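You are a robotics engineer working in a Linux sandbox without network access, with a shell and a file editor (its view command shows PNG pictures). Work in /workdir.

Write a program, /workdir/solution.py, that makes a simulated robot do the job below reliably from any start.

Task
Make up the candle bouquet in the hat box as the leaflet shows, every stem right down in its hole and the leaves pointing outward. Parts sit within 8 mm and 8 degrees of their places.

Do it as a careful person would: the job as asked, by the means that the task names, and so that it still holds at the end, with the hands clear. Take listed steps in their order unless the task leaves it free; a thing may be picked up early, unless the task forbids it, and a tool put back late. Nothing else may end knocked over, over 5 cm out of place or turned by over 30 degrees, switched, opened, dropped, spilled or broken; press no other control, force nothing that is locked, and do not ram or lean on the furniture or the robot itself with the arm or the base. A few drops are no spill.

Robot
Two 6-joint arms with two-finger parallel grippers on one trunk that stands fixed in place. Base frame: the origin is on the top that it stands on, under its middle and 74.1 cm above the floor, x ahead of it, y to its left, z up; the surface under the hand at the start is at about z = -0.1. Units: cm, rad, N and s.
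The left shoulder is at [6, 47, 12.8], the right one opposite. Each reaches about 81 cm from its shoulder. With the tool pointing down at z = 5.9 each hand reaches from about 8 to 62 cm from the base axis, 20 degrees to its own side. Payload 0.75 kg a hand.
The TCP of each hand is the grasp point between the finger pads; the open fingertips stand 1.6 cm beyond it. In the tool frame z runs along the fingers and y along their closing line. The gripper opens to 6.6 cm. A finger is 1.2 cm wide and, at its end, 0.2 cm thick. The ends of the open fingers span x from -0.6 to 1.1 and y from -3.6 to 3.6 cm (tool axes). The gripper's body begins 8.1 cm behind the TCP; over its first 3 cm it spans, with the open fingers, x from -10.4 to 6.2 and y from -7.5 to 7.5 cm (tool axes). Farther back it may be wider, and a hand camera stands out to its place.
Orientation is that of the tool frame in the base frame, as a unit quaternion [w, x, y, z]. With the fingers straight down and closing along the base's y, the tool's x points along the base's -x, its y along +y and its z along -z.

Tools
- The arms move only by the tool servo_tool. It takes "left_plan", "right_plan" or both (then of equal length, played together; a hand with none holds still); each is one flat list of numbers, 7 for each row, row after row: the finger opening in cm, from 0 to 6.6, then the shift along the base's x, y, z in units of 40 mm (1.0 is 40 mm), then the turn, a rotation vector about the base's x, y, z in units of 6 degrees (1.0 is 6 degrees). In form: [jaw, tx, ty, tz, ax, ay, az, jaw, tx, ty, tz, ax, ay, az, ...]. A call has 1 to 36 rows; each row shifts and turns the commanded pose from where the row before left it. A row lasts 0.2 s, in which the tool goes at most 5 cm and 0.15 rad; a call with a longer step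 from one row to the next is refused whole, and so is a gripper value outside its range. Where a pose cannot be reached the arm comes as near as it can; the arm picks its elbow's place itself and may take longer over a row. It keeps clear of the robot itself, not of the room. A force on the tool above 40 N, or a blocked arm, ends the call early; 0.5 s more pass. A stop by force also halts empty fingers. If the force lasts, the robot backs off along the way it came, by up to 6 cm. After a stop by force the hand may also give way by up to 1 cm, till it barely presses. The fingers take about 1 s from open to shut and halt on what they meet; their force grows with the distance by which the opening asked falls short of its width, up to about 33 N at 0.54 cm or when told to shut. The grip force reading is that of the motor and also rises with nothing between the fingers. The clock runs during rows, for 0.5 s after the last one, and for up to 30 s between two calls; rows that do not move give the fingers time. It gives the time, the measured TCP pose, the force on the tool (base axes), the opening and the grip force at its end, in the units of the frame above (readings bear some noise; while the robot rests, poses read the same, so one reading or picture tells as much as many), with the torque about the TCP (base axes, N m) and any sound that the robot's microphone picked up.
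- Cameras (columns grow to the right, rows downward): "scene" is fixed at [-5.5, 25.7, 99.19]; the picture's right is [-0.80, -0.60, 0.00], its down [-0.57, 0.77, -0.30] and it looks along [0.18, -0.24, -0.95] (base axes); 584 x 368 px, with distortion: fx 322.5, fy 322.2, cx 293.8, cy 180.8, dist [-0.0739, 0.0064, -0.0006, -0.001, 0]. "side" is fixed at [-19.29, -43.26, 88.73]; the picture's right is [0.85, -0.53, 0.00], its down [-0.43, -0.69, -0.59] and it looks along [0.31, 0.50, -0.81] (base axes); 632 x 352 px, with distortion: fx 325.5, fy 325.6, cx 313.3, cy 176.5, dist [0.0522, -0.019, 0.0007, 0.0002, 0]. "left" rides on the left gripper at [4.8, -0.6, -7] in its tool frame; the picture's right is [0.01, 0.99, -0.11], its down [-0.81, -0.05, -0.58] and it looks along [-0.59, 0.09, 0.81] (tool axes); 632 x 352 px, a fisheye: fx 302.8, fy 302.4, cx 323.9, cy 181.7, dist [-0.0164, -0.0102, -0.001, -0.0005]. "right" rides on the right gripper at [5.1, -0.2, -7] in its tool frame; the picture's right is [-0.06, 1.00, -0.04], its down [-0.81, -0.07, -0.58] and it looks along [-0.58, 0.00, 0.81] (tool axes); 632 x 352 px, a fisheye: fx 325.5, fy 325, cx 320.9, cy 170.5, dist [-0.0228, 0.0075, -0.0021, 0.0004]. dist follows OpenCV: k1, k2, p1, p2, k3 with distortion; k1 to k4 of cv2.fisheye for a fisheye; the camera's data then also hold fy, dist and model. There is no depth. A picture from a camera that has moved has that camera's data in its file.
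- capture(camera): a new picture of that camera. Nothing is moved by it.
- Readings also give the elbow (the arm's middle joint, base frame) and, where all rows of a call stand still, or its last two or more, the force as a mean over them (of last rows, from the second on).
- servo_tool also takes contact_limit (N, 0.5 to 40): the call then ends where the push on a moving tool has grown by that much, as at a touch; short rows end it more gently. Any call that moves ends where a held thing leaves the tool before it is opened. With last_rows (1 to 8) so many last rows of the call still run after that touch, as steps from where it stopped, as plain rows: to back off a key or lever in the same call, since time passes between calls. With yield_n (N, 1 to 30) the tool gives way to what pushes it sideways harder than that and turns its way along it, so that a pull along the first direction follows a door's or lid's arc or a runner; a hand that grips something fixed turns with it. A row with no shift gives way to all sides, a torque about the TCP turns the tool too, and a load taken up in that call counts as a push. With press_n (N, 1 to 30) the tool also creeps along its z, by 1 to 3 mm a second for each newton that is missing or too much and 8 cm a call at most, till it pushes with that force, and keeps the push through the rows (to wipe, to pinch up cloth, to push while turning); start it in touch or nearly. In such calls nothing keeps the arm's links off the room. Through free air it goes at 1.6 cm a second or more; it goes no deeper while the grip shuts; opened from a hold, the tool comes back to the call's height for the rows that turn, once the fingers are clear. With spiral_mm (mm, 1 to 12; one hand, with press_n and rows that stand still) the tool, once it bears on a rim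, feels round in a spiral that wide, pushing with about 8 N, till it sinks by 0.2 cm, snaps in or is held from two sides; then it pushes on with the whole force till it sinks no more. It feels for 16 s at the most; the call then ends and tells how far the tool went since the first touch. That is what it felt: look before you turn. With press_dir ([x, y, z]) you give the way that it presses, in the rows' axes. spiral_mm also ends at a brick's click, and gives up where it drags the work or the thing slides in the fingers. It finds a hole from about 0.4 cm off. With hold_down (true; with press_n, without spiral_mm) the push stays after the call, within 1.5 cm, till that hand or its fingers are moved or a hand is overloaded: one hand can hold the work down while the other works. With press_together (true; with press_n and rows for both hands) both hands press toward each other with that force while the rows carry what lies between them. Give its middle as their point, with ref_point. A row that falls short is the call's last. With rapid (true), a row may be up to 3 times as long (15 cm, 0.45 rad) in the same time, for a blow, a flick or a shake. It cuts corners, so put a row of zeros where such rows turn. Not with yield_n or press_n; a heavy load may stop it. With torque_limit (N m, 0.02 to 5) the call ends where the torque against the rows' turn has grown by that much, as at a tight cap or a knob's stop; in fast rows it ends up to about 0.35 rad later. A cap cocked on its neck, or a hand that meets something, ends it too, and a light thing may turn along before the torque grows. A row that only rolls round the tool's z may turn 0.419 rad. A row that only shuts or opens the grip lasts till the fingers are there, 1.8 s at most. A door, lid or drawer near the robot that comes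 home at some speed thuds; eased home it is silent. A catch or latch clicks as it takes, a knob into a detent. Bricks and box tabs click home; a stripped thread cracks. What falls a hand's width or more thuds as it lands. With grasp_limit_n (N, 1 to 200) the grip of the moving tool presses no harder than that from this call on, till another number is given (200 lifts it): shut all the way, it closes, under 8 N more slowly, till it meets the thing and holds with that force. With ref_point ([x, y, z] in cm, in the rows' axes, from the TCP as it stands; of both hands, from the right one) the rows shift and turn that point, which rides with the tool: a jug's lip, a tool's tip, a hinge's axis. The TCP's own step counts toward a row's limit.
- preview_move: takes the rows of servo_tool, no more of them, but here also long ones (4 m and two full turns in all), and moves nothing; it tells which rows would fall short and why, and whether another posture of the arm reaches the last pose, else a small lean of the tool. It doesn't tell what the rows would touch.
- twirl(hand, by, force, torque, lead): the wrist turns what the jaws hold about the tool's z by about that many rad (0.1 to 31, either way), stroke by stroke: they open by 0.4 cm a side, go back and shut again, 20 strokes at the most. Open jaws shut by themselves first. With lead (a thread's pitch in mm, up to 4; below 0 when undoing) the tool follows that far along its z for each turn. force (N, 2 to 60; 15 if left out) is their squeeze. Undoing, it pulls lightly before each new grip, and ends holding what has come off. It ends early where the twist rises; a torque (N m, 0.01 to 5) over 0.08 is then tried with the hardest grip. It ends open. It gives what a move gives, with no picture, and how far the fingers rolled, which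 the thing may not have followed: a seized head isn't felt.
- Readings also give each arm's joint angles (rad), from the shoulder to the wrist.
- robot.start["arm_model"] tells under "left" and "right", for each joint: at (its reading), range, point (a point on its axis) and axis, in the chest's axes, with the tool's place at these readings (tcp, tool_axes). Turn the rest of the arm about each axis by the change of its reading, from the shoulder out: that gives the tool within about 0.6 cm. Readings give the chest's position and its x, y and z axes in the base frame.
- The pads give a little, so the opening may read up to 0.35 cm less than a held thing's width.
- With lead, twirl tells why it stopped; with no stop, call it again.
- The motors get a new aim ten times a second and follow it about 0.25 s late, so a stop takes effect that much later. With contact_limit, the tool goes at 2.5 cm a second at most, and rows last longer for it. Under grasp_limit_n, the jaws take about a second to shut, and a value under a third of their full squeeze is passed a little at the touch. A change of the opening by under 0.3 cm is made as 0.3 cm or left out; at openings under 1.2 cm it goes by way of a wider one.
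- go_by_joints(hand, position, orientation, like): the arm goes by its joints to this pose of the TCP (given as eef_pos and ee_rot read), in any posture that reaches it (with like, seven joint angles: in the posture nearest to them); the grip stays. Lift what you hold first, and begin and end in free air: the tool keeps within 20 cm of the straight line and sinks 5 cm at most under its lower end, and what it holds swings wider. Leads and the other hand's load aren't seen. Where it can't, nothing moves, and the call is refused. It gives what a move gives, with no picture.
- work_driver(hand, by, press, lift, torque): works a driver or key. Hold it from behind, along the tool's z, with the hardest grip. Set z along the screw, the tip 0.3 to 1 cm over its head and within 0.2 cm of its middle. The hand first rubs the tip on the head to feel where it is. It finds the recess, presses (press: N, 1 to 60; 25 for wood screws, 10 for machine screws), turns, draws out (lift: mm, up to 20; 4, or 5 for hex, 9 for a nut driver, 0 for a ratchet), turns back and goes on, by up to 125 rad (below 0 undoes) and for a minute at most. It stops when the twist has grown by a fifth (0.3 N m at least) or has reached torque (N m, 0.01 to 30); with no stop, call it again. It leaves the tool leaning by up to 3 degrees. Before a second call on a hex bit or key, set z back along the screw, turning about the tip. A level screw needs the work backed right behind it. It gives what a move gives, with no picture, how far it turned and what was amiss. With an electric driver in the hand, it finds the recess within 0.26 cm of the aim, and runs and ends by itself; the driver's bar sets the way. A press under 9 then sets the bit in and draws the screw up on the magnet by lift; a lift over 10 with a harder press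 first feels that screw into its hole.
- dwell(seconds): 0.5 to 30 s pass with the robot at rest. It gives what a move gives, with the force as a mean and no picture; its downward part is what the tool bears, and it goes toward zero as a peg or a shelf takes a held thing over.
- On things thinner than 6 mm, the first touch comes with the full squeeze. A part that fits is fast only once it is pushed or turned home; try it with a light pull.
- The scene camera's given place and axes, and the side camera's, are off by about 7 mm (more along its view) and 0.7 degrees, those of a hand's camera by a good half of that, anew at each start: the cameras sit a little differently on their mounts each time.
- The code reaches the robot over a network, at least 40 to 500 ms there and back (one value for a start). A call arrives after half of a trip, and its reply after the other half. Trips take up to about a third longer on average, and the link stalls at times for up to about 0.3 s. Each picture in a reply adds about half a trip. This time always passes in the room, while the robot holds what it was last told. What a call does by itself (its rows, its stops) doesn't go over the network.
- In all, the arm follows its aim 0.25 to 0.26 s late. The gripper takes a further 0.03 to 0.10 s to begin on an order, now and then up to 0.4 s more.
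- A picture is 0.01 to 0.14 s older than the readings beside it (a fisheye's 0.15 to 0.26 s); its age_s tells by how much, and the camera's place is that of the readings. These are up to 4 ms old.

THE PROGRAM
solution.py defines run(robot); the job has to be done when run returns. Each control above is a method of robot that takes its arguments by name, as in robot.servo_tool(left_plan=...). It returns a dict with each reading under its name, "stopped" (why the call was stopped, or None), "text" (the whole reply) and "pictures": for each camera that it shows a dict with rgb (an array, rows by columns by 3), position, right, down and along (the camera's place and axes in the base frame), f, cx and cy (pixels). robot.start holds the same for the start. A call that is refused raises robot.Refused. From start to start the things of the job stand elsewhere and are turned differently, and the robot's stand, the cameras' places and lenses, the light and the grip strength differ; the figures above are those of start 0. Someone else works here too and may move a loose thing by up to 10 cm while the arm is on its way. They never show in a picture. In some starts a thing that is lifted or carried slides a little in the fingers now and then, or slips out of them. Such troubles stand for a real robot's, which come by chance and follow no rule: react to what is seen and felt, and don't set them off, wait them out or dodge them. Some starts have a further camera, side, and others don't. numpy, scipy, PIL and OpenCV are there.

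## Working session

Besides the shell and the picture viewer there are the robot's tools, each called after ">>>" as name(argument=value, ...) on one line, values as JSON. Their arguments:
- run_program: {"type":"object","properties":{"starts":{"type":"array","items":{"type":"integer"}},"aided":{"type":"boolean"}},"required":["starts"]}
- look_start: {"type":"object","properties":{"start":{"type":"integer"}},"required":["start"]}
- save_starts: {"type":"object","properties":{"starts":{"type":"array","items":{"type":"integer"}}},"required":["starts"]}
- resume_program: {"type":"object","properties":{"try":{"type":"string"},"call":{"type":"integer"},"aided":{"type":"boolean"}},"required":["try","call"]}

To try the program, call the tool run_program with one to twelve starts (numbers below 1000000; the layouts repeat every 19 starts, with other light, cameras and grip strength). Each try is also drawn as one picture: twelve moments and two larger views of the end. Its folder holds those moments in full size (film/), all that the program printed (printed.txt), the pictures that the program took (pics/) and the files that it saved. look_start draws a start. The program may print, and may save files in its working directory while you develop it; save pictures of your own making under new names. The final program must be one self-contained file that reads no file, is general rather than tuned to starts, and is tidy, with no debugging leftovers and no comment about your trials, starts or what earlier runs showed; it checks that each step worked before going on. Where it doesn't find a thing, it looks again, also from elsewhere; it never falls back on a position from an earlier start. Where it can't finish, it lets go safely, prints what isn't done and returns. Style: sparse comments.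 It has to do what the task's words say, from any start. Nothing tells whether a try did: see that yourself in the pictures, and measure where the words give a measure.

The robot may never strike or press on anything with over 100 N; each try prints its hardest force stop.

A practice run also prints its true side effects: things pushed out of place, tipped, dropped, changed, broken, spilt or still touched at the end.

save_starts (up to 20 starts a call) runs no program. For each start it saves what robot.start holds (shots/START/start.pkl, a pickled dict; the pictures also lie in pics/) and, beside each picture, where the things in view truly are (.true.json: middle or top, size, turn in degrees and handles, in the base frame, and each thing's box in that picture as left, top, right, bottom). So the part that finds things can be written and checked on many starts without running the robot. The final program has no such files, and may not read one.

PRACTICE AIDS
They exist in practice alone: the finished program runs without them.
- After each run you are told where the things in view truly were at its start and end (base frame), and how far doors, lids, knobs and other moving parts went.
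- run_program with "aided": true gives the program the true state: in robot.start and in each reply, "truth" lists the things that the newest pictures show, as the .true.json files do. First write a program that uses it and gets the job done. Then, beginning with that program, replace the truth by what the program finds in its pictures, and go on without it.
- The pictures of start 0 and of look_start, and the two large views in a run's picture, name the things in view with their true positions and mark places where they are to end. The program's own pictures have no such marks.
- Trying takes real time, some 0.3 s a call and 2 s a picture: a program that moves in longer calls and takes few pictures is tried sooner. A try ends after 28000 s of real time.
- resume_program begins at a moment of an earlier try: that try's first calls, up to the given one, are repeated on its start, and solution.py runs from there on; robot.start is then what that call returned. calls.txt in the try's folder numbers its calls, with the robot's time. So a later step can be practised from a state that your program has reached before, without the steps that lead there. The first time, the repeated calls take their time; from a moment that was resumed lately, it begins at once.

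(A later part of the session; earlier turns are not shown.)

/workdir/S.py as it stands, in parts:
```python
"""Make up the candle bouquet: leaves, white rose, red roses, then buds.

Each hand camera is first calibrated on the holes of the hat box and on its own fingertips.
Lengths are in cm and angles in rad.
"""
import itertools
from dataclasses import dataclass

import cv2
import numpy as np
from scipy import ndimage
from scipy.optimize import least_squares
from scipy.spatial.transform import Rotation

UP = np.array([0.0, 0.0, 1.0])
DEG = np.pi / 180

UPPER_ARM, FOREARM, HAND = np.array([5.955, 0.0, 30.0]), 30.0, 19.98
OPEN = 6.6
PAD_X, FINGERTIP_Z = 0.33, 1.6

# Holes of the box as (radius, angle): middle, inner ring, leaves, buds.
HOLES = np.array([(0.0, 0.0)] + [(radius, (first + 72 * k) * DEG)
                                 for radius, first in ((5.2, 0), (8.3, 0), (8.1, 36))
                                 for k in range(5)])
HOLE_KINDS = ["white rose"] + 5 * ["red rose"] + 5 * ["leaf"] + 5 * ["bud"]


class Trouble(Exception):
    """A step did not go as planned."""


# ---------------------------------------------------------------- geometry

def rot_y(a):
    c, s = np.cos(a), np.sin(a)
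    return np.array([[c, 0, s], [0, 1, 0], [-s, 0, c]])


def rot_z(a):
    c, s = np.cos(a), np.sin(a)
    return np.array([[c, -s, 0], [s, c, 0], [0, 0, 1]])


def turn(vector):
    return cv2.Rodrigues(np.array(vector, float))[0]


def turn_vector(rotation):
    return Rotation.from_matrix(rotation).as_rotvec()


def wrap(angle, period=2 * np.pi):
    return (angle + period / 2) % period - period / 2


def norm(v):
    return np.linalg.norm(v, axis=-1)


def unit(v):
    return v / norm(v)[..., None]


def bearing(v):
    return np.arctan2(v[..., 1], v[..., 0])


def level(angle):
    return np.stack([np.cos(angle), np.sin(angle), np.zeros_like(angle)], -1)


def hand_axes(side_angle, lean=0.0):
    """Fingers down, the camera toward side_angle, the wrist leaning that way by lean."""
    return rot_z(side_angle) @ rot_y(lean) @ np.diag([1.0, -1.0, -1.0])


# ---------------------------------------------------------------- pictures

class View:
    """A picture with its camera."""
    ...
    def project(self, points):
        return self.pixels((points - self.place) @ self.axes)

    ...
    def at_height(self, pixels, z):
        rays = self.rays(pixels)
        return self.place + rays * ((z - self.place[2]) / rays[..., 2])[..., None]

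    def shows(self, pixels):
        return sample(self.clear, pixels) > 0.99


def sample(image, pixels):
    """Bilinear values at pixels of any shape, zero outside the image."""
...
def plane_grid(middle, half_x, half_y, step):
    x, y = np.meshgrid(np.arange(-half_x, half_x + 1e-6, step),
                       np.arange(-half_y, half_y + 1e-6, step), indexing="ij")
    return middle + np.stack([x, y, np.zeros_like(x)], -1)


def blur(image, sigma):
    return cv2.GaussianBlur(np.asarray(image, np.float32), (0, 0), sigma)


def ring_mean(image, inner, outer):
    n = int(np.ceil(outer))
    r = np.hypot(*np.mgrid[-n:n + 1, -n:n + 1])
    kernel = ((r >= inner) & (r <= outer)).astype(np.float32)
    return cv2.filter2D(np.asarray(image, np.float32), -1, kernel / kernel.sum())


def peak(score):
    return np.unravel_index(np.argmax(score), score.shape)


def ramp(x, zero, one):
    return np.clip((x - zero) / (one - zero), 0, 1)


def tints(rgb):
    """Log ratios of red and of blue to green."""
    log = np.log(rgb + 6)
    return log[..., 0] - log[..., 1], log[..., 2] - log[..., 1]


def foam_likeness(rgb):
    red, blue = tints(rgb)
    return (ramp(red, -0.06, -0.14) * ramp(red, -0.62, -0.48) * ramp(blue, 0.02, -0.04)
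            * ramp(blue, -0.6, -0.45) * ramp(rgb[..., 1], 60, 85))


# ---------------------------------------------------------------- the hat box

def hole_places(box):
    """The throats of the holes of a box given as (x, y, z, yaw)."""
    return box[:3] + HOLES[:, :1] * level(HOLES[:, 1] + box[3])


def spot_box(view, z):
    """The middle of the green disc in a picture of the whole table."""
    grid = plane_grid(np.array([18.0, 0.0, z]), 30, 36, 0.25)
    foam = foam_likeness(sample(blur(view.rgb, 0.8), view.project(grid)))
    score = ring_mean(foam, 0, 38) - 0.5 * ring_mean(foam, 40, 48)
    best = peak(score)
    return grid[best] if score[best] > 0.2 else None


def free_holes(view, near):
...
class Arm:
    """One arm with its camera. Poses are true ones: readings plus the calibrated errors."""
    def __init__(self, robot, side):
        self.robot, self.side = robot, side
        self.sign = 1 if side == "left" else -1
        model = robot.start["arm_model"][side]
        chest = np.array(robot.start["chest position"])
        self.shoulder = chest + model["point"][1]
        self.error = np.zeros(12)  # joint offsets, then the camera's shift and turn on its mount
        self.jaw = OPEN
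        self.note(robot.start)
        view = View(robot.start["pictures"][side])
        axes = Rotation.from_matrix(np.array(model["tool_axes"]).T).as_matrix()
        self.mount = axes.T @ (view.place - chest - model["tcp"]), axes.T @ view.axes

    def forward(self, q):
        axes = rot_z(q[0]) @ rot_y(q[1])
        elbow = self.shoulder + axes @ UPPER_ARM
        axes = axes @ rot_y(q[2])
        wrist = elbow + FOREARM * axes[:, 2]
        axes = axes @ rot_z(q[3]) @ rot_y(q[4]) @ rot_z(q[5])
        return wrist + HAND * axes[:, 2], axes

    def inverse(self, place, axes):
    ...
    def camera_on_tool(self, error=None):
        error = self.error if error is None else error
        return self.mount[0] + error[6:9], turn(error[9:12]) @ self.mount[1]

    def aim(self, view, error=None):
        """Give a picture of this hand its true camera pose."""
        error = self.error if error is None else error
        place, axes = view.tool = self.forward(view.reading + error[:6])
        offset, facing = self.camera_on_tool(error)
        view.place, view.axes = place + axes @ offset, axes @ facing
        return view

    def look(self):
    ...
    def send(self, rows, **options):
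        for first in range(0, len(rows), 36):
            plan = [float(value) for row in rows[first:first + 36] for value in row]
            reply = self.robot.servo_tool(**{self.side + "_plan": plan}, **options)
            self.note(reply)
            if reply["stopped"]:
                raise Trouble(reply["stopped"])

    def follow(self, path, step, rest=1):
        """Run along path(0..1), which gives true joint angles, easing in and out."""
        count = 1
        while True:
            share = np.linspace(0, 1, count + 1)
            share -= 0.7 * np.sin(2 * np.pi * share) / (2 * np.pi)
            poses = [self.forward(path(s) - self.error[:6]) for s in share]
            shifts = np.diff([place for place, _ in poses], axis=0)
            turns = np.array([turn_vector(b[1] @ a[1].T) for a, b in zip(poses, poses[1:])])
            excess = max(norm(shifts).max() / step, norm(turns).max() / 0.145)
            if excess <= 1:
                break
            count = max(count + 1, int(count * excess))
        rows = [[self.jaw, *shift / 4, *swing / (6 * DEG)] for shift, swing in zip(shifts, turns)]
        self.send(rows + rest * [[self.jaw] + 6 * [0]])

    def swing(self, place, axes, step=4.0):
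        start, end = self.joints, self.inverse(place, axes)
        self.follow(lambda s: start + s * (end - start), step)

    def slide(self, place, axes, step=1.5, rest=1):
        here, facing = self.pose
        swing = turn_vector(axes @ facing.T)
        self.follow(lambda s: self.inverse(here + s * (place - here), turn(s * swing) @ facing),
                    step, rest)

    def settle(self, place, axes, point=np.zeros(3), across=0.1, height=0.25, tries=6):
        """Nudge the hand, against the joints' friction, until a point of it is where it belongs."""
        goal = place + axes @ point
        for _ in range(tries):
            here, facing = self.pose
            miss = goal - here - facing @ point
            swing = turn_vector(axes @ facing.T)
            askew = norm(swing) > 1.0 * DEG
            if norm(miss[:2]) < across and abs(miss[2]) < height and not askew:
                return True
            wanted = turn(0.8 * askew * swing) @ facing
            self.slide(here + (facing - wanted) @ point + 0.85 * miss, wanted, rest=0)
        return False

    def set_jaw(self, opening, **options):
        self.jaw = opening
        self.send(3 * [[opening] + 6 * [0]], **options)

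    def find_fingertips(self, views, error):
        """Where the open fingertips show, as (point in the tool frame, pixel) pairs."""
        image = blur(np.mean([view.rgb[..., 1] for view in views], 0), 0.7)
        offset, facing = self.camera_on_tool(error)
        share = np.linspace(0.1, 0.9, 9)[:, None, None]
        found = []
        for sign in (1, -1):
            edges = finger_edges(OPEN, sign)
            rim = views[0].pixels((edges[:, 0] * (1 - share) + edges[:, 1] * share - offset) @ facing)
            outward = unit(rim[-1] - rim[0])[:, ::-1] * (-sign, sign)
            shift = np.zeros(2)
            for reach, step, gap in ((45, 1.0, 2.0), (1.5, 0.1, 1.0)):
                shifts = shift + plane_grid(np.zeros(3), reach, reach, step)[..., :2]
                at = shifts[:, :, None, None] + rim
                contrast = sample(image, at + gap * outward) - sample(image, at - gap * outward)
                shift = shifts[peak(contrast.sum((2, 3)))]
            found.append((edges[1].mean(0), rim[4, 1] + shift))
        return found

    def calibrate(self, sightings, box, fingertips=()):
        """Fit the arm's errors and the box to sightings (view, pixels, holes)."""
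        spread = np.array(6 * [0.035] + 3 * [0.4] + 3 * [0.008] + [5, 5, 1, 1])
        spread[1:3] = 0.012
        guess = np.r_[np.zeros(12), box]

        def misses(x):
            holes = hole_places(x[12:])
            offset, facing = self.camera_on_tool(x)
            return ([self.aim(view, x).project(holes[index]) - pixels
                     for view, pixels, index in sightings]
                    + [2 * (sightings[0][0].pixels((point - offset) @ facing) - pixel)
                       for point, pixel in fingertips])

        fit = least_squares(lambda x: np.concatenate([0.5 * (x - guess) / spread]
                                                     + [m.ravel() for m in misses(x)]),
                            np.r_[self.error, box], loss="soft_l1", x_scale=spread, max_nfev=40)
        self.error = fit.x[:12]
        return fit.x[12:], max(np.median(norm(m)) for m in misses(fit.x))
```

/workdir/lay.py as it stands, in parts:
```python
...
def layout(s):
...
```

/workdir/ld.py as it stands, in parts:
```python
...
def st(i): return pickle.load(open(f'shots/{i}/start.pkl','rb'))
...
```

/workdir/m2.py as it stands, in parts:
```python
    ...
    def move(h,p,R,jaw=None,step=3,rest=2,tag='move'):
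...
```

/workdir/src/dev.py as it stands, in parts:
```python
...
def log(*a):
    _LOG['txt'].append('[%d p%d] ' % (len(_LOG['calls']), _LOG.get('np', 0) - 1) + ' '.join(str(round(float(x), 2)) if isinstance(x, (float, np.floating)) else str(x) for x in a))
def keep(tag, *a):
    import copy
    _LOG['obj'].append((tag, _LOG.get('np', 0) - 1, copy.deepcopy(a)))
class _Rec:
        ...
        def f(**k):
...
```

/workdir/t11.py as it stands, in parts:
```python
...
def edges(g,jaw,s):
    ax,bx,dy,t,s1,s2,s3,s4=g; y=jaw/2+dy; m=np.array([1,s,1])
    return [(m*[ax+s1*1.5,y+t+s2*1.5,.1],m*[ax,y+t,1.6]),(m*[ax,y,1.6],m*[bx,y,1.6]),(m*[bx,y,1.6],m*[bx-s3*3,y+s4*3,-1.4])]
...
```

View /workdir/v/a.png

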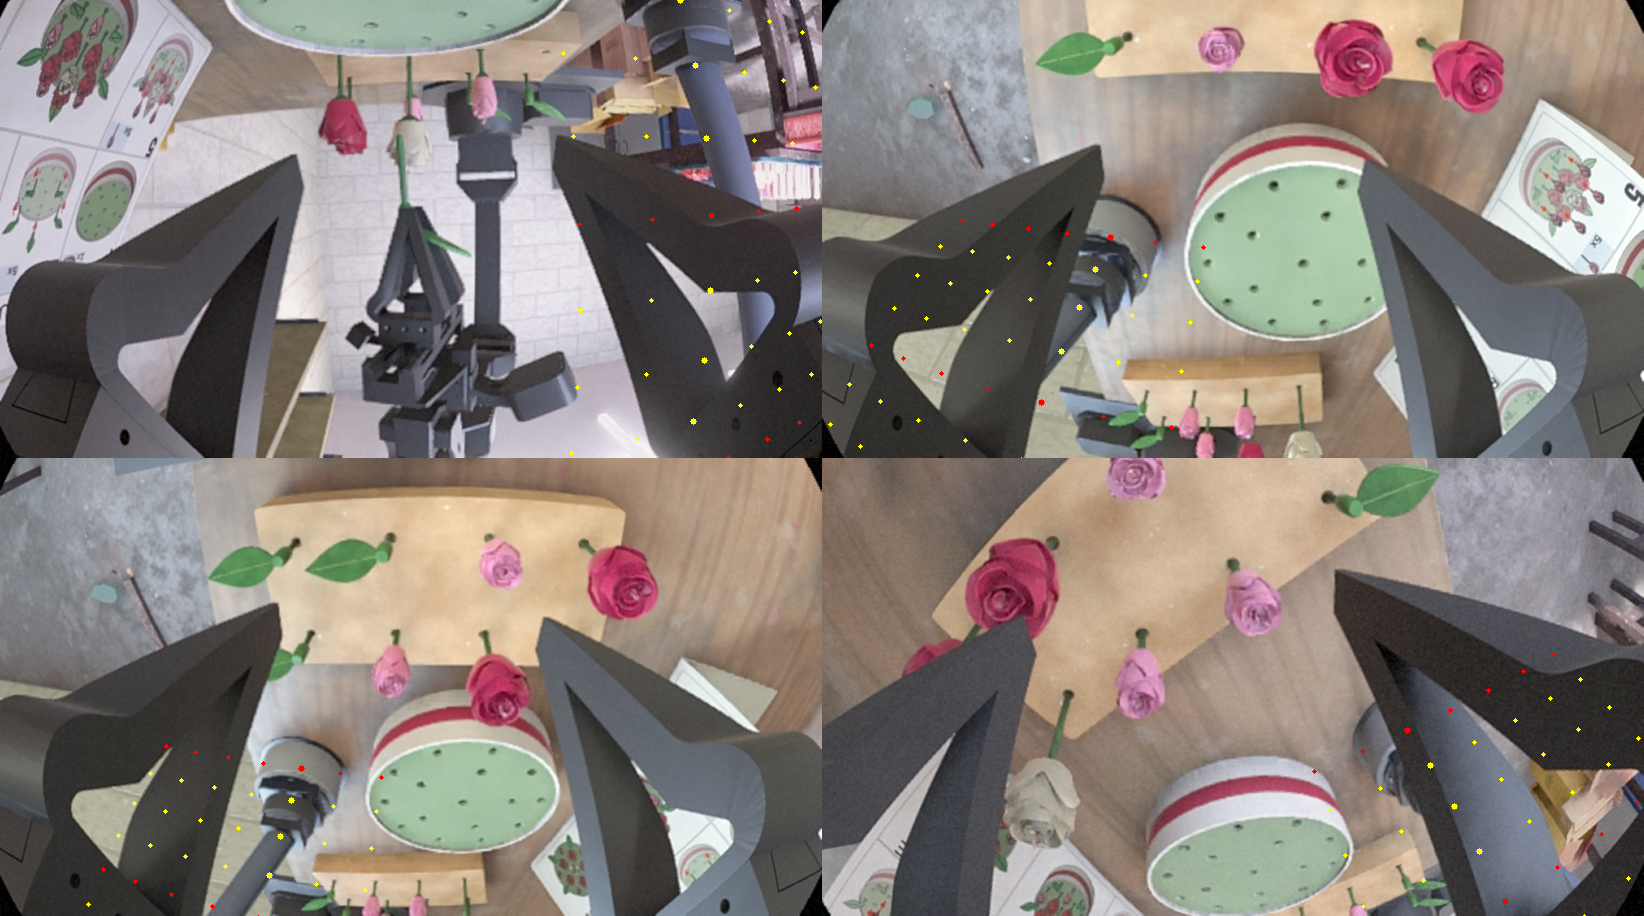

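```bash
cd /workdir && mkdir -p old && cp src/*.py old/ && mv t?.py t1?.py m.py m2.py mhead.py kin0.py old/ && rm src/b2_rack.py src/x1.py src/x2.py && python - <<'EOF'
s=open('src/a_core.py').read()
head='''"""Make up the candle bouquet: leaves, white rose, red roses, then buds.

Each arm first calibrates itself and its camera on the holes of the hat box and of its rack.
Lengths are in cm and angles in rad.
"""
import itertools
from dataclasses import dataclass

import cv2
import numpy as np
from scipy.optimize import brentq, least_squares, linear_sum_assignment
from scipy.spatial.transform import Rotation

UP = np.array([0.0, 0.0, 1.0])
DEG = np.pi / 180

UPPER_ARM, FOREARM, HAND = np.array([5.955, 0.0, 30.0]), 30.0, 19.98
SHOULDER_BACK, ELBOW_STRAIGHT, WRIST_BENT, ROLL_END = -0.45, 0.6, 2.05, 2.93
SAG = np.array([0.0, -0.017, -0.006, 0.0, 0.0, 0.0])
PLAY = np.array([0.002, 0.013, 0.008, 0.002, 0.003, 0.003])
OPEN = 6.6
FINGERTIPS = np.array([0.33, 0.0, 1.6])
TRUNK = np.array([(0, 0, 3, 5.6), (0, 0, 7, 5), (0, 0, 10, 3.8)]
                 + [(3.8 - 0.38 * z, 0, z, 2.6) for z in range(13, 40, 2)])

BOX_HEIGHT, BOX_DEPTH = 6.0, 4.0
RACK_HEIGHT, RACK_DEPTH = 3.6, 3.0
STEM_RADIUS = 0.22


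@dataclass(frozen=True)
class Kind:
    """A kind of stem. Heights count from its tip."""
    name: str
    head: tuple  # (height, radius) from the bottom up
    top: float
    grip_height: float
    grip_point: tuple  # where that height lies in the tool frame
    grip_width: float
    lean: float  # the hand's lean at which its camera sees the tip best


LEAF = Kind("leaf", ((5.3, 0.47), (6.0, 0.47), (6.5, 0.47)), 9.1, 5.5, (0.25, 0, 1.6), 0.95, 16 * DEG)
WHITE = Kind("white rose", ((10.0, 1.2), (11.4, 1.75), (12.8, 2.05)), 15.0, 12.7, (0.33, 0, 0.7), 3.75, 6 * DEG)
RED = Kind("red rose", ((7.5, 1.3), (9.0, 1.75), (10.6, 2.1)), 13.0, 10.4, (0.33, 0, 0.7), 3.8, 6 * DEG)
BUD = Kind("bud", ((6.0, 0.7), (7.2, 1.1), (8.4, 1.25), (9.6, 1.15)), 10.8, 8.4, (0.33, 0, 0.7), 2.2, 8 * DEG)
ORDER = LEAF, WHITE, RED, BUD

BOX_HOLES = np.r_[0, [radius * np.exp(1j * (first + 72 * k) * DEG)
                      for radius, first in ((5.2, 0), (8.3, 0), (8.1, 36)) for k in range(5)]]
HOLE_KINDS = [WHITE] + 5 * [RED] + 5 * [LEAF] + 5 * [BUD]
RACK_HOLES = np.array([complex(x, y) for x in (-10.5, -3.5, 3.5, 10.5) for y in (-4, 4)])


'''
s=head+s[s.index('class Trouble'):]
s=s[:s.index('def foam_likeness')]+'''def foam_likeness(rgb):
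    red, blue = tints(rgb)
    return (ramp(red, -0.06, -0.14) * ramp(red, -0.62, -0.48) * ramp(blue, 0.02, -0.04)
            * ramp(blue, -0.6, -0.45) * ramp(rgb[..., 1], 60, 85))


def wood_likeness(rgb):
    red, blue = tints(rgb)
    return (ramp(red, 0.03, 0.08) * ramp(red, 0.5, 0.42) * ramp(blue, 0.02, -0.06)
            * ramp(rgb[..., 1], 45, 65))


def likeness(kind, rgb):
    red, blue = tints(rgb)
    if kind is LEAF:
        return ramp(red, -0.15, -0.35) * ramp(blue, -0.3, -0.5)
    if kind is RED:
        return ramp(red, 0.95, 1.15)
    if kind is BUD:
        return ramp(red, 0.25, 0.4) * ramp(red, 1.15, 0.95) * ramp(blue, -0.08, 0.04)
    return ramp(abs(red - 0.03), 0.2, 0.14) * ramp(blue, -0.45, -0.3)
'''
open('src/a_core.py','w').write(s)
EOF
cat > src/b_box.py <<'EOF'


# ---------------------------------------------------------------- the hat box and the racks

class Board:
    """Something with a pattern of upright holes, at a pose (x, y, z, yaw)."""

    def __init__(self, pattern, symmetry, finder, pose):
        self.pattern, self.symmetry, self.finder = pattern, symmetry, finder
        self.pose = np.array(pose, float)

    def holes(self, pose=None):
        x, y, z, yaw = self.pose if pose is None else pose
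        flat = complex(x, y) + self.pattern * np.exp(1j * yaw)
        return np.c_[flat.real, flat.imag, np.full(len(flat), z)]

    def spots(self, view):
        return view.at_height(self.finder(view, self.pose[:3]), self.pose[2])

    def name(self, spots, tolerance):
        """The spots that lie on a hole, and the numbers of those holes."""
        gaps = norm(spots[:, None] - self.holes())
        near = gaps.min(1) < tolerance
        return spots[near], gaps.argmin(1)[near]

    def search(self, spots, tolerance):
        """Lay the pattern where it covers most spots; of equal fits take the nearest."""
        seen = spots[:, 0] + 1j * spots[:, 1]
        i, j = np.triu_indices(len(seen), 1)
        a, b = np.nonzero(~np.eye(len(self.pattern), dtype=bool))
        spans = self.pattern[a] - self.pattern[b]
        pair, twin = np.nonzero(abs(abs(seen[i] - seen[j])[:, None] - abs(spans)) < tolerance)
        if not len(pair):
            return
        i, j, a, b = i[pair], j[pair], a[twin], b[twin]
        yaw = np.angle((seen[i] - seen[j]) / spans[twin])
        middle = (seen[i] + seen[j] - (self.pattern[a] + self.pattern[b]) * np.exp(1j * yaw)) / 2
        yaw = self.pose[3] + wrap(yaw - self.pose[3], self.symmetry)
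        laid = middle[:, None] + self.pattern * np.exp(1j * yaw)[:, None]
        gaps = abs(seen[None, :, None] - laid[:, None, :]).min(2)
        moved = abs(middle - complex(*self.pose[:2])) + 8 * abs(yaw - self.pose[3])
        best = np.argmin(np.minimum(gaps / tolerance, 1).sum(1) + 0.05 * moved)
        self.pose = np.array([middle[best].real, middle[best].imag, self.pose[2], yaw[best]])

    def adjust(self, spots, numbers):
        """Shift and turn the pose a little, onto spots of known holes."""
        holes = self.holes()[numbers]
        middle = holes.mean(0)
        levers, misses = holes - middle, spots - holes
        twist = np.cross(levers, misses)[:, 2].sum() / ((levers ** 2).sum() + 15)
        place = spots.mean(0) + rot_z(twist) @ (self.pose[:3] - middle)
        self.pose = np.r_[place, self.pose[3] + twist]


def spot_box(view):
    """The middle of the green disc in a picture of the whole table."""
    grid = plane_grid(np.array([18.0, 0.0, BOX_HEIGHT]), 30, 36, 0.25)
    foam = foam_likeness(sample(blur(view.rgb, 0.8), view.project(grid)))
    score = ring_mean(foam, 0, 38) - 0.5 * ring_mean(foam, 40, 48)
    best = peak(score)
    return grid[best] if score[best] > 0.2 else None


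def foam_holes(view, near):
    """Pixels of the dark round spots that have foam all round them."""
    grid = plane_grid(near, 15, 15, 0.05)
    pixels = view.project(grid)
    top = sample(view.rgb, pixels)
    light = blur(top[..., 1], 1.2)
    foam = (foam_likeness(blur(top, 2)) > 0.3) & view.shows(pixels)
    around = ring_mean(light, 12, 15) + 1
    spread = np.sqrt(np.maximum(ring_mean(light ** 2, 12, 15) - (around - 1) ** 2, 0)) / around
    dark = 1 - ring_mean(light, 0, 4) / around
    steep = unit(grid - view.place)[..., 2] < -0.62
    good = (dark > 0.3) & (ring_mean(foam, 12, 15) > 0.85) & (spread < 0.13) & steep
    found = []
    for i, j in np.argwhere(good & (dark == cv2.dilate(dark, np.ones((21, 21))))):
        if min(i, j) < 10 or max(i, j) >= len(grid) - 10:
            continue
        window = np.s_[i - 9:i + 10, j - 9:j + 10]
        depth = 1 - light[window] / around[i, j]
        weight = ramp(depth / depth.max(), 0.45, 0.7)
        found.append(view.project(np.tensordot(weight, grid[window], 2) / weight.sum()))
    return np.array(found).reshape(-1, 2)


def wood_holes(view, near):
    """Pixels of the dark round spots in wood. Their far sides don't count: stems cover them."""
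    grid = plane_grid(near, 24, 20, 0.08)
    pixels = view.project(grid)
    smooth = blur(view.rgb, 0.7)
    light = smooth[..., 0]
    wood = light * (wood_likeness(smooth) > 0.3) * view.clear
    core = ring_mean(sample(light, pixels), 0, 3.5)
    steep = unit(grid - view.place)[..., 2] < -0.6
    likely = (core < 0.75 * ring_mean(sample(wood, pixels), 7, 9)) & view.shows(pixels) & steep
    spokes = level(bearing(grid[likely] - view.place)[:, None] + np.linspace(70, 290, 9) * DEG)
    around = sample(wood, view.project(grid[likely][:, None] + 0.65 * spokes)).min(1, initial=255)
    dark = np.zeros_like(core)
    dark[likely] = 1 - core[likely] / (around + 1)
    radii = np.arange(0.01, 0.7, 0.02)
    found = []
    for middle in grid[(dark > 0.35) & (dark == cv2.dilate(dark, np.ones((17, 17))))]:
        spokes = level(bearing(middle - view.place) + np.linspace(70, 290, 15) * DEG)
        circle = np.c_[spokes[:, :2], np.ones(len(spokes))]
        for _ in range(3):
            profile = sample(light, view.project(middle + radii[:, None, None] * spokes))
            floor = np.median(profile[:10])
            inside = ramp(profile, np.maximum(profile[-3:].mean(0), floor + 1), floor)
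            edge = 0.02 * ramp(inside, 0.3, 0.7).sum(0)
            fit = np.linalg.lstsq(circle, edge, rcond=None)[0]
            middle = middle + (*fit[:2], 0)
        if 0.25 < fit[2] < 0.46 and np.std(circle @ fit - edge) < 0.035:
            found.append(view.project(middle))
    return np.array(found).reshape(-1, 2)


# ---------------------------------------------------------------- stems in pictures

def blade_points(out, across):
    """Points of a leaf's blade from its stem's tip; across is -1 and 1 at the edges."""
    out, across = np.meshgrid(out, across)
    half = np.interp(out, (0.4, 1.0, 1.7, 2.4, 3.2, 4.0, 4.6), (0.3, 0.9, 1.35, 1.45, 1.15, 0.55, 0.1))
    return np.stack([out, across * half, 6.26 + 0.595 * out], -1).reshape(-1, 3)


def blade_direction(view, tip, upright=np.eye(3)):
    """The way that a leaf's blade points about its stem, and how well it fits (up to 1)."""
    green = likeness(LEAF, blur(view.rgb, 0.8))
    angles = np.arange(-180, 180, 0.5) * DEG
    turns = upright @ np.array([rot_z(angle) for angle in angles])
    out = np.linspace(1.2, 4.4, 17)
    score = 0
    for across, sign in ((np.linspace(-0.85, 0.85, 8), 1), ((-1.7, -1.25, 1.25, 1.7), -1)):
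        pixels = view.project(tip + blade_points(out, across) @ turns.transpose(0, 2, 1))
        shown = view.shows(pixels)
        score += sign * (sample(green, pixels) * shown).sum(1) / (shown.sum(1) + 5)
    return angles[score.argmax()], score.max()


def head_share(view, kind, tip):
    """How much of the head of an upright flower shows its colour, or None if it is out of view."""
    height, radius = max(kind.head, key=lambda ring: ring[1])
    pixels = view.project(plane_grid(tip + height * UP, radius / 2, radius / 2, radius / 8))
    shown = view.shows(pixels)
    if shown.mean() < 0.7:
        return None
    return likeness(kind, sample(blur(view.rgb, 1.0), pixels[shown])).mean()


def identify(views, tip):
    """The kind of stem that stands at tip in all the pictures, if any."""
    shares = {LEAF: np.median([blade_direction(view, tip)[1] for view in views
                               if view.shows(view.project(tip + 7 * UP))] or [0])}
    for kind in (RED, BUD, WHITE):
        seen = [head_share(view, kind, tip) for view in views]
        shares[kind] = np.percentile([share for share in seen if share is not None] or [0], 30)
    shares[WHITE] *= 0.5
    kind = max(shares, key=shares.get)
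    log('   ', kind.name, np.array(list(shares.values())))
    return kind if shares[kind] > 0.2 else None


def find_tip(view, kind, expected):
    """The tip of the held stem in the tool frame, seen against the foam, or None."""
    place, axes = view.tool
    grip = place + axes @ kind.grip_point
    offsets = plane_grid(np.zeros(3), 2.5, 2.5, 0.04)
    along = unit(place + axes @ expected + offsets - grip)[:, :, None]
    tips = grip + norm(expected - kind.grip_point) * along
    ray = unit(tips - view.place)
    side = unit(np.cross(ray, along))
    onward = np.cross(side, ray)
    light = np.log(blur(view.rgb[..., 0] + view.rgb[..., 2], 0.7) + 20)

    def at(points):
        return sample(light, view.project(points))

    shaft = tips - np.linspace(0.25, 2.0, 6)[:, None] * along
    flanks = np.minimum(at(shaft + 0.33 * side) - at(shaft + 0.12 * side),
                        at(shaft - 0.33 * side) - at(shaft - 0.12 * side))
    fan = np.linspace(-60, 60, 5)[:, None] * DEG
    fan = np.cos(fan) * onward + np.sin(fan) * side
    end = tips - STEM_RADIUS * along
    cap = at(end + 0.32 * fan) - at(end + 0.12 * fan)
    score = np.sqrt(np.maximum(flanks.mean(2), 0) * np.maximum(cap.mean(2), 0))
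    best = peak(score - 0.08 * norm(offsets))
    log('   tip', score[best], offsets[best] @ axes, view.project(tips[best][0]))
    return (tips[best][0] - place) @ axes if score[best] > 0.3 else None
EOF
python - <<'EOF'
s=open('/workdir/src/c_arm.py').read()
a=s.index('    def follow('); b=s.index('    def set_jaw')
s=s[:a]+'''    def follow(self, path, step, rest=1):
        """Run along path(0..1), which gives true joint angles, leading each joint by its play."""
        count = 2
        while True:
            share = np.linspace(0, 1, count + 1)
            share -= 0.5 * np.sin(2 * np.pi * share) / (2 * np.pi)
            wanted = np.array([path(s) for s in share]) - self.error[:6]
            wanted[0] = self.reading
            shifts, turns = self.steps(wanted)
            excess = max(norm(shifts).max() / step, norm(turns).max() / 0.115)
            if excess <= 1:
                break
            count = max(count + 1, int(count * excess))
            if count > 200:
                raise Trouble("no smooth way for the arm")
        slack = [self.slack]
        for change in np.diff(wanted, axis=0):
            slack.append(np.clip(slack[-1] + np.clip(10 * change, -PLAY, PLAY), -PLAY, PLAY))
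        rows = [[self.jaw, *shift / 4, *swing / (6 * DEG)]
                for shift, swing in zip(*self.steps(wanted + SAG + slack))]
        self.send(rows + rest * [[self.jaw] + 6 * [0]])
        self.slack = np.clip(slack[-1] + wanted[-1] - self.reading, -PLAY, PLAY)

    def steps(self, joints):
        places, axes = map(np.array, zip(*map(self.forward, joints)))
        return np.diff(places, axis=0), turn_vector(axes[1:] @ axes[:-1].transpose(0, 2, 1))

    def where(self, point):
        place, axes = self.pose
        return place + axes @ point

    def reach(self, point, target, axes):
        """Joints that put a point of the hand on target, tilting about it as little as needed."""
        across = level(bearing(target - self.shoulder) + np.pi / 2)

        def joints(tilt):
            tilted = turn(tilt * across) @ axes
            return self.inverse(target - tilted @ point, tilted)

        for spare, most in ((lambda q: q[1] - SHOULDER_BACK, 0.9),
                            (lambda q: min(q[2] - ELBOW_STRAIGHT, WRIST_BENT - q[4]), -0.9)):
            if spare(joints(0)) < 0:
                if spare(joints(most)) < 0:
                    raise Trouble("out of reach")
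                return joints(brentq(lambda tilt: spare(joints(tilt)), 0, most, xtol=1e-4))
        return joints(0)

    def swing(self, point, target, axes):
        """Go by the joints, with the point changing its height evenly."""
        start, end, height = self.joints, self.reach(point, target, axes), self.where(point)[2]
        end[5] = np.clip(end[5], -ROLL_END, ROLL_END)

        def path(s):
            place, axes = self.forward(start + s * (end - start))
            place[2] = height + s * (target[2] - height) - axes[2] @ point
            return self.inverse(place, axes)

        self.follow(path, 3.7)

    def slide(self, point, target, axes, step=2.5, rest=1):
        """Move a point of the hand in a straight line."""
        start, facing = self.where(point), self.pose[1]
        swing = turn_vector(axes @ facing.T)
        rest_of_tilt = self.joints - self.reach(point, start, facing)
        self.follow(lambda s: (1 - s) * rest_of_tilt + self.reach(
            point, start + s * (target - start), turn(min(1.5 * s, 1) * swing) @ facing), step, rest)

    def settle(self, point, target, axes, across=0.1, height=0.2):
        """Nudge the hand, against the joints' friction, until a point of it is on target."""
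        for _ in range(7):
            miss, facing = target - self.where(point), self.pose[1]
            askew = norm(turn_vector(axes @ facing.T)) > 1.0 * DEG
            log('      settle', miss, norm(turn_vector(axes @ facing.T)) / DEG)
            if norm(miss[:2]) < across and abs(miss[2]) < height and not askew:
                return
            self.slide(point, target - 0.15 * miss, axes if askew else facing, rest=0)
        if norm(target - self.where(point)) > 2 * (across + height):
            raise Trouble("the hand doesn't get to its place")

'''+s[b:]
s=s.replace("        self.jaw = OPEN\n","        self.slack = np.zeros(6)\n        self.jaw = OPEN\n        self.box = self.rack = None\n")
a=s.index('    def calibrate(')
s=s[:a]+'''    def calibrate(self, sightings, fingertips=()):
        """Fit the arm's errors and its boards to sightings (view, board, pixels, hole numbers)."""
        boards = [board for board in (self.box, self.rack) if board]
        spread = np.array([0.035, 0.012, 0.012] + 3 * [0.035] + 3 * [0.4] + 3 * [0.008]
                          + len(boards) * [5, 5, 1, 1])
        poses = np.concatenate([board.pose for board in boards])

        def misses(x):
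            holes = {board: board.holes(pose) for board, pose in zip(boards, x[12:].reshape(-1, 4))}
            offset, facing = self.camera_on_tool(x)
            return ([self.aim(view, x).project(holes[board][numbers]) - pixels
                     for view, board, pixels, numbers in sightings]
                    + [2 * (sightings[0][0].pixels((point - offset) @ facing) - pixel)
                       for point, pixel in fingertips])

        def residuals(x):
            drift = 0.5 * (x - np.r_[np.zeros(12), poses]) / spread
            return np.concatenate([drift] + [miss.ravel() for miss in misses(x)])

        fit = least_squares(residuals, np.r_[self.error, poses], loss="soft_l1", x_scale=spread,
                            max_nfev=40).x
        self.error = fit[:12]
        for board, pose in zip(boards, fit[12:].reshape(-1, 4)):
            board.pose = pose
        return max(np.median(norm(miss)) for miss in misses(fit))
'''
s=s.replace("def find_fingertips(self, views, error):","def find_fingertips(self, views):").replace("""        offset, facing = self.camera_on_tool(error)
        share""","""        offset, facing = self.camera_on_tool()
        share""")
open('/workdir/src/c_arm.py','w').write(s)
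EOF
cat > src/d_plan.py <<'EOF'


# ---------------------------------------------------------------- choosing grips

@dataclass(eq=False)
class Stem:
    kind: Kind
    arm: Arm
    slot: int
    blade: float = 0.0  # a leaf's direction against its rack


@dataclass
class Move:
    cost: float
    stem: Stem
    hole: int
    lean: float
    take_side: float  # the camera's side against the rack
    put_side: float  # and against the box


def stem_balls(kind, tip, blade):
    """Balls (x, y, z, radius) that fill out an upright stem."""
    balls = [(0, 0, height, radius) for height, radius in kind.head]
    if kind is LEAF:
        points = blade_points((1.5, 2.5, 3.5, 4.2), (-0.6, 0.6)) @ rot_z(blade).T
        balls += [(*point, 0.7) for point in points]
    else:
        balls.append((0, 0, kind.top - 0.6, 0.6))
    return np.array(balls) + (*tip, 0)


def hand_points(arm, opening):
    """Points on the outside of the fingers, the camera and the gripper's body."""
    fingers = [(x, sign * (opening / 2 + y), 1.6 - h)
               for h in np.arange(0, 6.1, 1.0) for sign in (1, -1)
               for x in (-0.2 - 0.36 * h, 0.3, 0.85 + 0.3 * h) for y in (0.08 * h, 0.2 + 0.47 * h)]
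    camera = arm.camera_on_tool()[0] + list(itertools.product((-0.6, 1.5), (-0.8, 0.8), (0.6,)))
    rail = list(itertools.product((-3.5, -0.5, 2.5), np.linspace(-7.5, 7.5, 9), (-7, -10)))
    bracket = list(itertools.product((-10.5, -7), (-2.5, 0, 2.5), (-8.5, -14)))
    return np.vstack([fingers, camera, rail, bracket])


def pose_cost(arm, kind, tip, axes, rise, points, balls):
    """How awkward it is to hold an upright stem at tip and to raise it from there."""
    place = tip + kind.grip_height * UP - axes @ kind.grip_point
    q = arm.inverse(place + rise * UP, axes)
    gap = (norm((place + points @ axes.T)[:, None] - balls[:, :3]) - balls[:, 3]).min()
    spares = np.array([(q[1] - SHOULDER_BACK) / 0.05, (q[2] - ELBOW_STRAIGHT) / 0.2,
                       (WRIST_BENT - q[4]) / 0.08, (ROLL_END - abs(q[5])) / 0.12, gap / 1.0])
    return 4 * (np.maximum(1 - spares, 0) ** 2).sum() + 20 * (spares < 0).sum() + 0.03 * q[5] ** 2


def best_move(stem, hole, balls):
    """The lean and the sides from which a stem is best taken and put into a hole."""
    arm, kind = stem.arm, stem.kind
    start = arm.rack.holes()[stem.slot] - RACK_DEPTH * UP
    end = arm.box.holes()[hole] - BOX_DEPTH * UP
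    wide = hand_points(arm, wide_opening(kind))
    narrow = hand_points(arm, release_opening(kind))
    outward = np.angle(BOX_HOLES[hole])

    def take(side, lean):
        axes = hand_axes(arm.rack.pose[3] + side, lean)
        return pose_cost(arm, kind, start, axes, RACK_DEPTH, wide, balls)

    def put(side, lean):
        axes = hand_axes(arm.box.pose[3] + side, lean)
        return pose_cost(arm, kind, end, axes, BOX_DEPTH + 2, narrow, balls)

    moves = []
    for extra in np.arange(-4, 15, 2) * DEG:
        lean = kind.lean + extra
        cost = (extra / (3 * DEG if extra < 0 else 5 * DEG)) ** 2
        if kind is LEAF:
            # The blade is frail, so it has to point out between the fingers.
            for skew in np.arange(-20, 21, 5) * DEG:
                sides = stem.blade + np.pi + skew, outward + np.pi + skew
                total = cost + (skew / (10 * DEG)) ** 2 + take(sides[0], lean) + put(sides[1], lean)
                moves.append(Move(total, stem, hole, lean, *sides))
        else:
            turns = np.arange(-180, 180, 15) * DEG
            taking = min((take(side, lean), side) for side in turns)
            putting = min((put(outward + side, lean) + (hole > 0) * (side / (30 * DEG)) ** 2,
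                           outward + side) for side in turns if hole == 0 or abs(side) < 50 * DEG)
            moves.append(Move(cost + taking[0] + putting[0], stem, hole, lean, taking[1], putting[1]))
    return min(moves, key=lambda move: move.cost)


def wide_opening(kind):
    return min(kind.grip_width + 3.2, OPEN)


def release_opening(kind):
    return 3.6 if kind is LEAF else kind.grip_width + 1.4
EOF
cat > src/e_job.py <<'EOF'


# ---------------------------------------------------------------- the job

class Florist:
    def __init__(self, robot):
        self.robot = robot
        self.arms = [Arm(robot, side) for side in ("left", "right")]
        self.waiting = []
        self.filled = set()
        self.active = None
        self.ceiling = BOX_HEIGHT - BOX_DEPTH + WHITE.top + 1.5

    def rise(self, arm, point=FINGERTIPS):
        here = arm.where(point)
        if here[2] < self.ceiling - 0.5:
            arm.slide(point, np.r_[here[:2], self.ceiling], arm.pose[1], 3.5, rest=0)

    def travel(self, arm, point, target, axes):
        """Bring the lowest point of the hand or of its load to target, over all that stands about."""
        self.call_up(arm)
        self.rise(arm, point)
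        arm.swing(point, np.r_[target[:2], max(target[2], self.ceiling)], axes)
        if target[2] < self.ceiling:
            arm.slide(point, target, axes, 3.0)

    def park(self, arm):
        self.rise(arm)
        arm.swing(FINGERTIPS, np.array([28, 33 * arm.sign, 24]), hand_axes(np.pi - 0.5 * arm.sign))

    def call_up(self, arm):
        """Only one arm at a time leaves its own side."""
        if self.active not in (None, arm):
            self.park(self.active)
        self.active = arm

    def look_at(self, arm, target, side, distance, lean):
        self.call_up(arm)
        sight = arm.camera_on_tool()[0] + distance * rot_y(-20 * DEG) @ UP
        place, axes = arm.forward(arm.reach(sight, target, hand_axes(side, lean)))
        arm.swing(np.zeros(3), place, axes)
        return arm.look()

    def learn_box(self, arm, pose):
        arm.box = box = Board(BOX_HOLES, 72 * DEG, foam_holes, pose)
        toward = bearing(arm.shoulder - pose[:3])
        sightings = []
        for roll, distance, lean in ((0, 26, 0), (0, 31, 20), (1.2, 17, 0), (2.3, 19, -5),
                                     (0, 17, 12), (-1.2, 22, 5), (-2.3, 17, 0)):
            view = self.look_at(arm, box.pose[:3], toward + roll * arm.sign, distance, lean * DEG)
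            spots = box.spots(view)
            box.search(spots, 1.0)
            spots, numbers = box.name(spots, 1.0)
            if len(spots) >= 3:
                sightings.append((view, box, view.project(spots), numbers))
                worst = arm.calibrate(sightings)
                log('box', len(spots), box.pose, worst)
        return sightings

    def learn_rack(self, arm):
        between = (arm.shoulder + 2 * arm.box.pose[:3]) / 3
        pose = between[0], 25 * arm.sign, arm.box.pose[2] - BOX_HEIGHT + RACK_HEIGHT, 0
        arm.rack = rack = Board(RACK_HOLES, np.pi, wood_holes, pose)
        self.rise(arm)
        seen = []
        for along, roll, distance, lean in ((0, 0, 34, 0), (-6, 0.3, 28, 0), (6, -0.3, 28, 0),
                                            (3, -1.5, 30, 10), (0, -2.4, 30, 8)):
            side = rack.pose[3] + arm.sign * (np.pi / 2 + roll)
            target = rack.pose[:3] + along * level(rack.pose[3])
            view = self.look_at(arm, target, side, distance, lean * DEG)
            seen.append((view, rack.spots(view)))
            rack.search(np.vstack([spots for _, spots in seen]), 0.7)
            log('rack', len(seen[-1][1]), rack.name(seen[-1][1], .7)[1], rack.pose)
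        sightings = []
        for view, spots in seen:
            spots, numbers = rack.name(spots, 0.7)
            if len(spots):
                sightings.append((view, rack, view.project(spots), numbers))
        return sightings

    def survey(self):
        for arm in self.arms:
            self.park(arm)
        pose = np.r_[spot_box(View(self.robot.capture(camera="scene")["pictures"]["scene"])), 0]
        for arm in self.arms:
            sightings = self.learn_box(arm, pose)
            fingertips = arm.find_fingertips([view for view, *_ in sightings])
            arm.calibrate(sightings, fingertips)
            at_rack = self.learn_rack(arm)
            worst = arm.calibrate(sightings + at_rack, fingertips)
            log('CAL', arm.side, worst, arm.box.pose, arm.rack.pose, arm.error[:6] / DEG, arm.error[6:9], arm.error[9:] / DEG)
            keep('cal', arm.side, arm.error, arm.box.pose, arm.rack.pose, fingertips)
            pose = arm.box.pose
            views = [view for view, *_ in at_rack]
            for slot, hole in enumerate(arm.rack.holes()):
                tip = hole - RACK_DEPTH * UP
                kind = identify(views, tip)
                if kind:
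                    blade = max((blade_direction(view, tip) for view in views), key=lambda fit: fit[1])[0]
                    self.waiting.append(Stem(kind, arm, slot, blade - arm.rack.pose[3]))

    def obstacles(self, stem):
        arm = stem.arm
        slots, holes = arm.rack.holes() - RACK_DEPTH * UP, arm.box.holes() - BOX_DEPTH * UP
        return np.vstack(
            [TRUNK]
            + [stem_balls(other.kind, slots[other.slot], arm.rack.pose[3] + other.blade)
               for other in self.waiting if other.arm is arm and other is not stem]
            + [stem_balls(HOLE_KINDS[hole], holes[hole], bearing(holes[hole] - holes[0]))
               for hole in self.filled])

    def next_move(self, kind):
        stems = [stem for stem in self.waiting if stem.kind is kind]
        holes = [hole for hole, wanted in enumerate(HOLE_KINDS)
                 if wanted is kind and hole not in self.filled]
        if not stems or not holes:
            return None
        table = [[best_move(stem, hole, self.obstacles(stem)) for hole in holes] for stem in stems]
        pairs = linear_sum_assignment([[move.cost for move in row] for row in table])
        return min((table[i][j] for i, j in zip(*pairs)),
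                   key=lambda move: (move.stem.arm is not self.active, move.cost))

    def track(self, arm, board):
        view = arm.look()
        all_spots = board.spots(view)
        spots, numbers = board.name(all_spots, 1.2)
        log('   track', len(all_spots), numbers, (spots - board.holes()[numbers])[:, :2].ravel())
        if len(spots):
            board.adjust(spots, numbers)
        return view, dict(zip(numbers, spots))

    def take(self, move):
        stem = move.stem
        arm, kind, rack = stem.arm, stem.kind, stem.arm.rack
        tip = kind.grip_point + kind.grip_height * rot_y(move.lean) @ UP

        def axes():
            return hand_axes(rack.pose[3] + move.take_side, move.lean)

        def foot():
            return rack.holes()[stem.slot] - RACK_DEPTH * UP

        arm.jaw = wide_opening(kind)
        self.travel(arm, FINGERTIPS, foot() + (kind.top + 2) * UP, axes())
        self.track(arm, rack)
        arm.slide(kind.grip_point, foot() + (kind.grip_height + 0.1) * UP, axes(), 1.5)
        self.track(arm, rack)
        arm.settle(kind.grip_point, foot() + kind.grip_height * UP, axes())
        arm.set_jaw(0, grasp_limit_n=25)
        log('   width', arm.width)
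        if abs(arm.width - kind.grip_width) > 0.4:
            raise Trouble("the grip is wrong")
        place, facing = arm.pose
        tip = (foot() - place) @ facing
        arm.look()
        arm.slide(tip, foot() + (RACK_DEPTH + 1) * UP, facing, 0.8, rest=0)
        log('   lifted', arm.where(tip) - foot(), norm(turn_vector(arm.pose[1] @ facing.T)) / DEG, arm.joints[1])
        self.waiting.remove(stem)
        return tip

    def put(self, move, tip):
        arm, kind, box = move.stem.arm, move.stem.kind, move.stem.arm.box
        axes = hand_axes(box.pose[3] + move.put_side, move.lean)
        aside = 1.2 * axes[:, 1] + 0.6 * level(box.pose[3] + move.put_side)
        self.travel(arm, tip, box.holes()[move.hole] + 2 * UP + aside, axes)
        view, seen = self.track(arm, box)
        found = find_tip(view, kind, tip)
        keep('tip', kind.name, tip, found, move.hole, box.pose)
        tip = tip if found is None else found
        hole = seen.get(move.hole, box.holes()[move.hole])
        down = axes @ unit(tip - kind.grip_point)
        axes = turn(np.cross(down, -UP)) @ axes
        if kind is LEAF:
            place, facing = view.tool
            blade, fit = blade_direction(view, place + facing @ tip, facing @ axes.T)
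            twist = wrap(box.pose[3] + np.angle(BOX_HOLES[move.hole]) - blade)
            log('   blade', twist / DEG, fit)
        arm.slide(tip, hole + 1.1 * UP, axes, 0.6, rest=0)
        arm.settle(tip, hole + 1.0 * UP, axes, 0.08, 0.3)
        for depth in (0.8, 2, 3, 4, 5, 6):
            before = arm.where(tip)[2]
            arm.slide(tip, hole - depth * UP, axes, 0.5, rest=0)
            log('   in', depth, arm.where(tip) - hole, arm.force)
            if arm.where(tip)[2] > hole[2] - depth + 0.55:
                break
        arm.look()
        if depth < 1:
            raise Trouble("missed the hole")
        arm.set_jaw(release_opening(kind))
        self.filled.add(move.hole)
        here = arm.where(FINGERTIPS)
        arm.slide(FINGERTIPS, here + 4.5 * UP, axes, 1.2, rest=0)
        self.rise(arm)
        arm.look()
        check(self.robot, arm, move)

    def work(self):
        self.survey()
        for kind in ORDER:
            while move := self.next_move(kind):
                log('MOVE', kind.name, move.stem.arm.side, 'slot', move.stem.slot, 'hole', move.hole, 'cost', move.cost, np.array([move.lean, move.take_side, move.put_side - np.angle(BOX_HOLES[move.hole])]) / DEG)
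                self.put(move, self.take(move))
        self.call_up(None)


def run(robot):
    Florist(robot).work()
EOF
cat >> src/dev.py <<'EOF'

def check(robot, arm, move):
    T = getattr(robot, 'truth', None)
    if not T or move.stem.kind is WHITE: return
    b = [t for t in T if t['name'] == 'hat box'] or [t for t in robot.start['truth'] if t['name'] == 'hat box']; b = b[0]
    yaw = arm.box.pose[3] + wrap((b['yaw'] + 90) * DEG - arm.box.pose[3], 72 * DEG)
    h = arm.box.holes((*b['centre'], yaw))[move.hole]; a = yaw + np.angle(BOX_HOLES[move.hole])
    if move.stem.kind is LEAF: h = h + 2.05 * level(a)
    t = min([t for t in T if t['name'] != 'hat box'], key=lambda t: norm(np.array(t['centre'])[:2] - h[:2]))
    log('   TRUE', t['name'], np.array(t['centre'])[:2] - h[:2], 'foot', t['foot_top_z'][0] - b['foot_top_z'][0], 'tilt', t['tilt'], 'yaw', wrap(t['yaw'] * DEG - a) / DEG if move.stem.kind is LEAF else '', 'box', b['centre'], b['yaw'])
EOF
cat > mk.sh <<'EOF'
cd /workdir && cat src/a_core.py src/b_box.py src/c_arm.py src/d_plan.py src/e_job.py $1 src/dev.py > solution.py && cp solution.py S.py && python -c "import S"
EOF
sh mk.sh; cat > tp.py <<'EOF'
import S, sys, time
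from lay import *
from S import *
class Rb: pass
K=dict(L=LEAF,b=BUD,R=RED,W=WHITE)
for s in map(int,sys.argv[1:]) if sys.argv[1:] else range(19):
    o=layout(s); rb=Rb(); rb.start=st(s); f=Florist(rb); t=time.process_time()
    for a in f.arms:
        a.box=Board(BOX_HOLES,72*DEG,None,o['box']); a.rack=Board(RACK_HOLES,np.pi,None,o[a.side])
        f.waiting+=[Stem(K[k],a,i,np.pi) for i,k in enumerate(o[a.side+'_kinds'].ravel())]
    out=[]
    for kind in ORDER:
        while m:=f.next_move(kind):
            f.waiting.remove(m.stem); f.filled.add(m.hole); f.active=m.stem.arm
            if m.cost>3: out.append('%s%s%d>%d c%.0f l%.0f s%.0f'%(kind.name[0],m.stem.arm.side[0].upper(),m.stem.slot,m.hole,m.cost,m.lean/DEG,wrap(m.put_side-np.angle(BOX_HOLES[m.hole]),np.pi)/DEG))
    print(s,'%.1f'%(time.process_time()-t),' | '.join(out))
EOF
python tp.py
```

```text
0 18.4 lR0>7 c8 l24 s20
1 18.3 lL1>10 c6 l24 s-15 | lR0>7 c8 l24 s20
2 18.4 bR3>15 c30 l4 s0
3 18.2 lL3>7 c4 l20 s-15 | lL1>6 c3 l18 s-15 | lR0>10 c11 l26 s20 | rL7>1 c11 l16 s45 | bR2>14 c5 l18 s0
4 18.1 lR0>10 c38 l30 s20 | rR4>4 c7 l18 s0 | rL4>1 c7 l12 s45 | bR2>14 c8 l20 s0
5 18.1 
6 18.2 
7 18.0 lR0>7 c4 l22 s15
8 18.3 lR0>7 c13 l28 s20 | rR4>5 c6 l18 s0 | bR2>13 c5 l18 s0
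9 18.4 lR0>7 c5 l22 s15 | rL4>4 c6 l10 s-45
10 18.3 lR0>10 c6 l24 s15 | rL4>1 c3 l10 s30
11 17.8 lL1>6 c5 l22 s-15 | lR0>7 c4 l22 s15
12 17.9 lL3>6 c5 l22 s-15 | lL1>10 c6 l22 s-20 | lR0>7 c6 l24 s15
13 18.5 
14 18.4 
15 18.1 lL3>10 c6 l24 s-15 | lL1>7 c10 l26 s-20
16 18.3 
17 18.4 lR0>7 c8 l24 s20 | bR2>14 c3 l16 s0
18 18.0 lR0>7 c7 l26 s15
```

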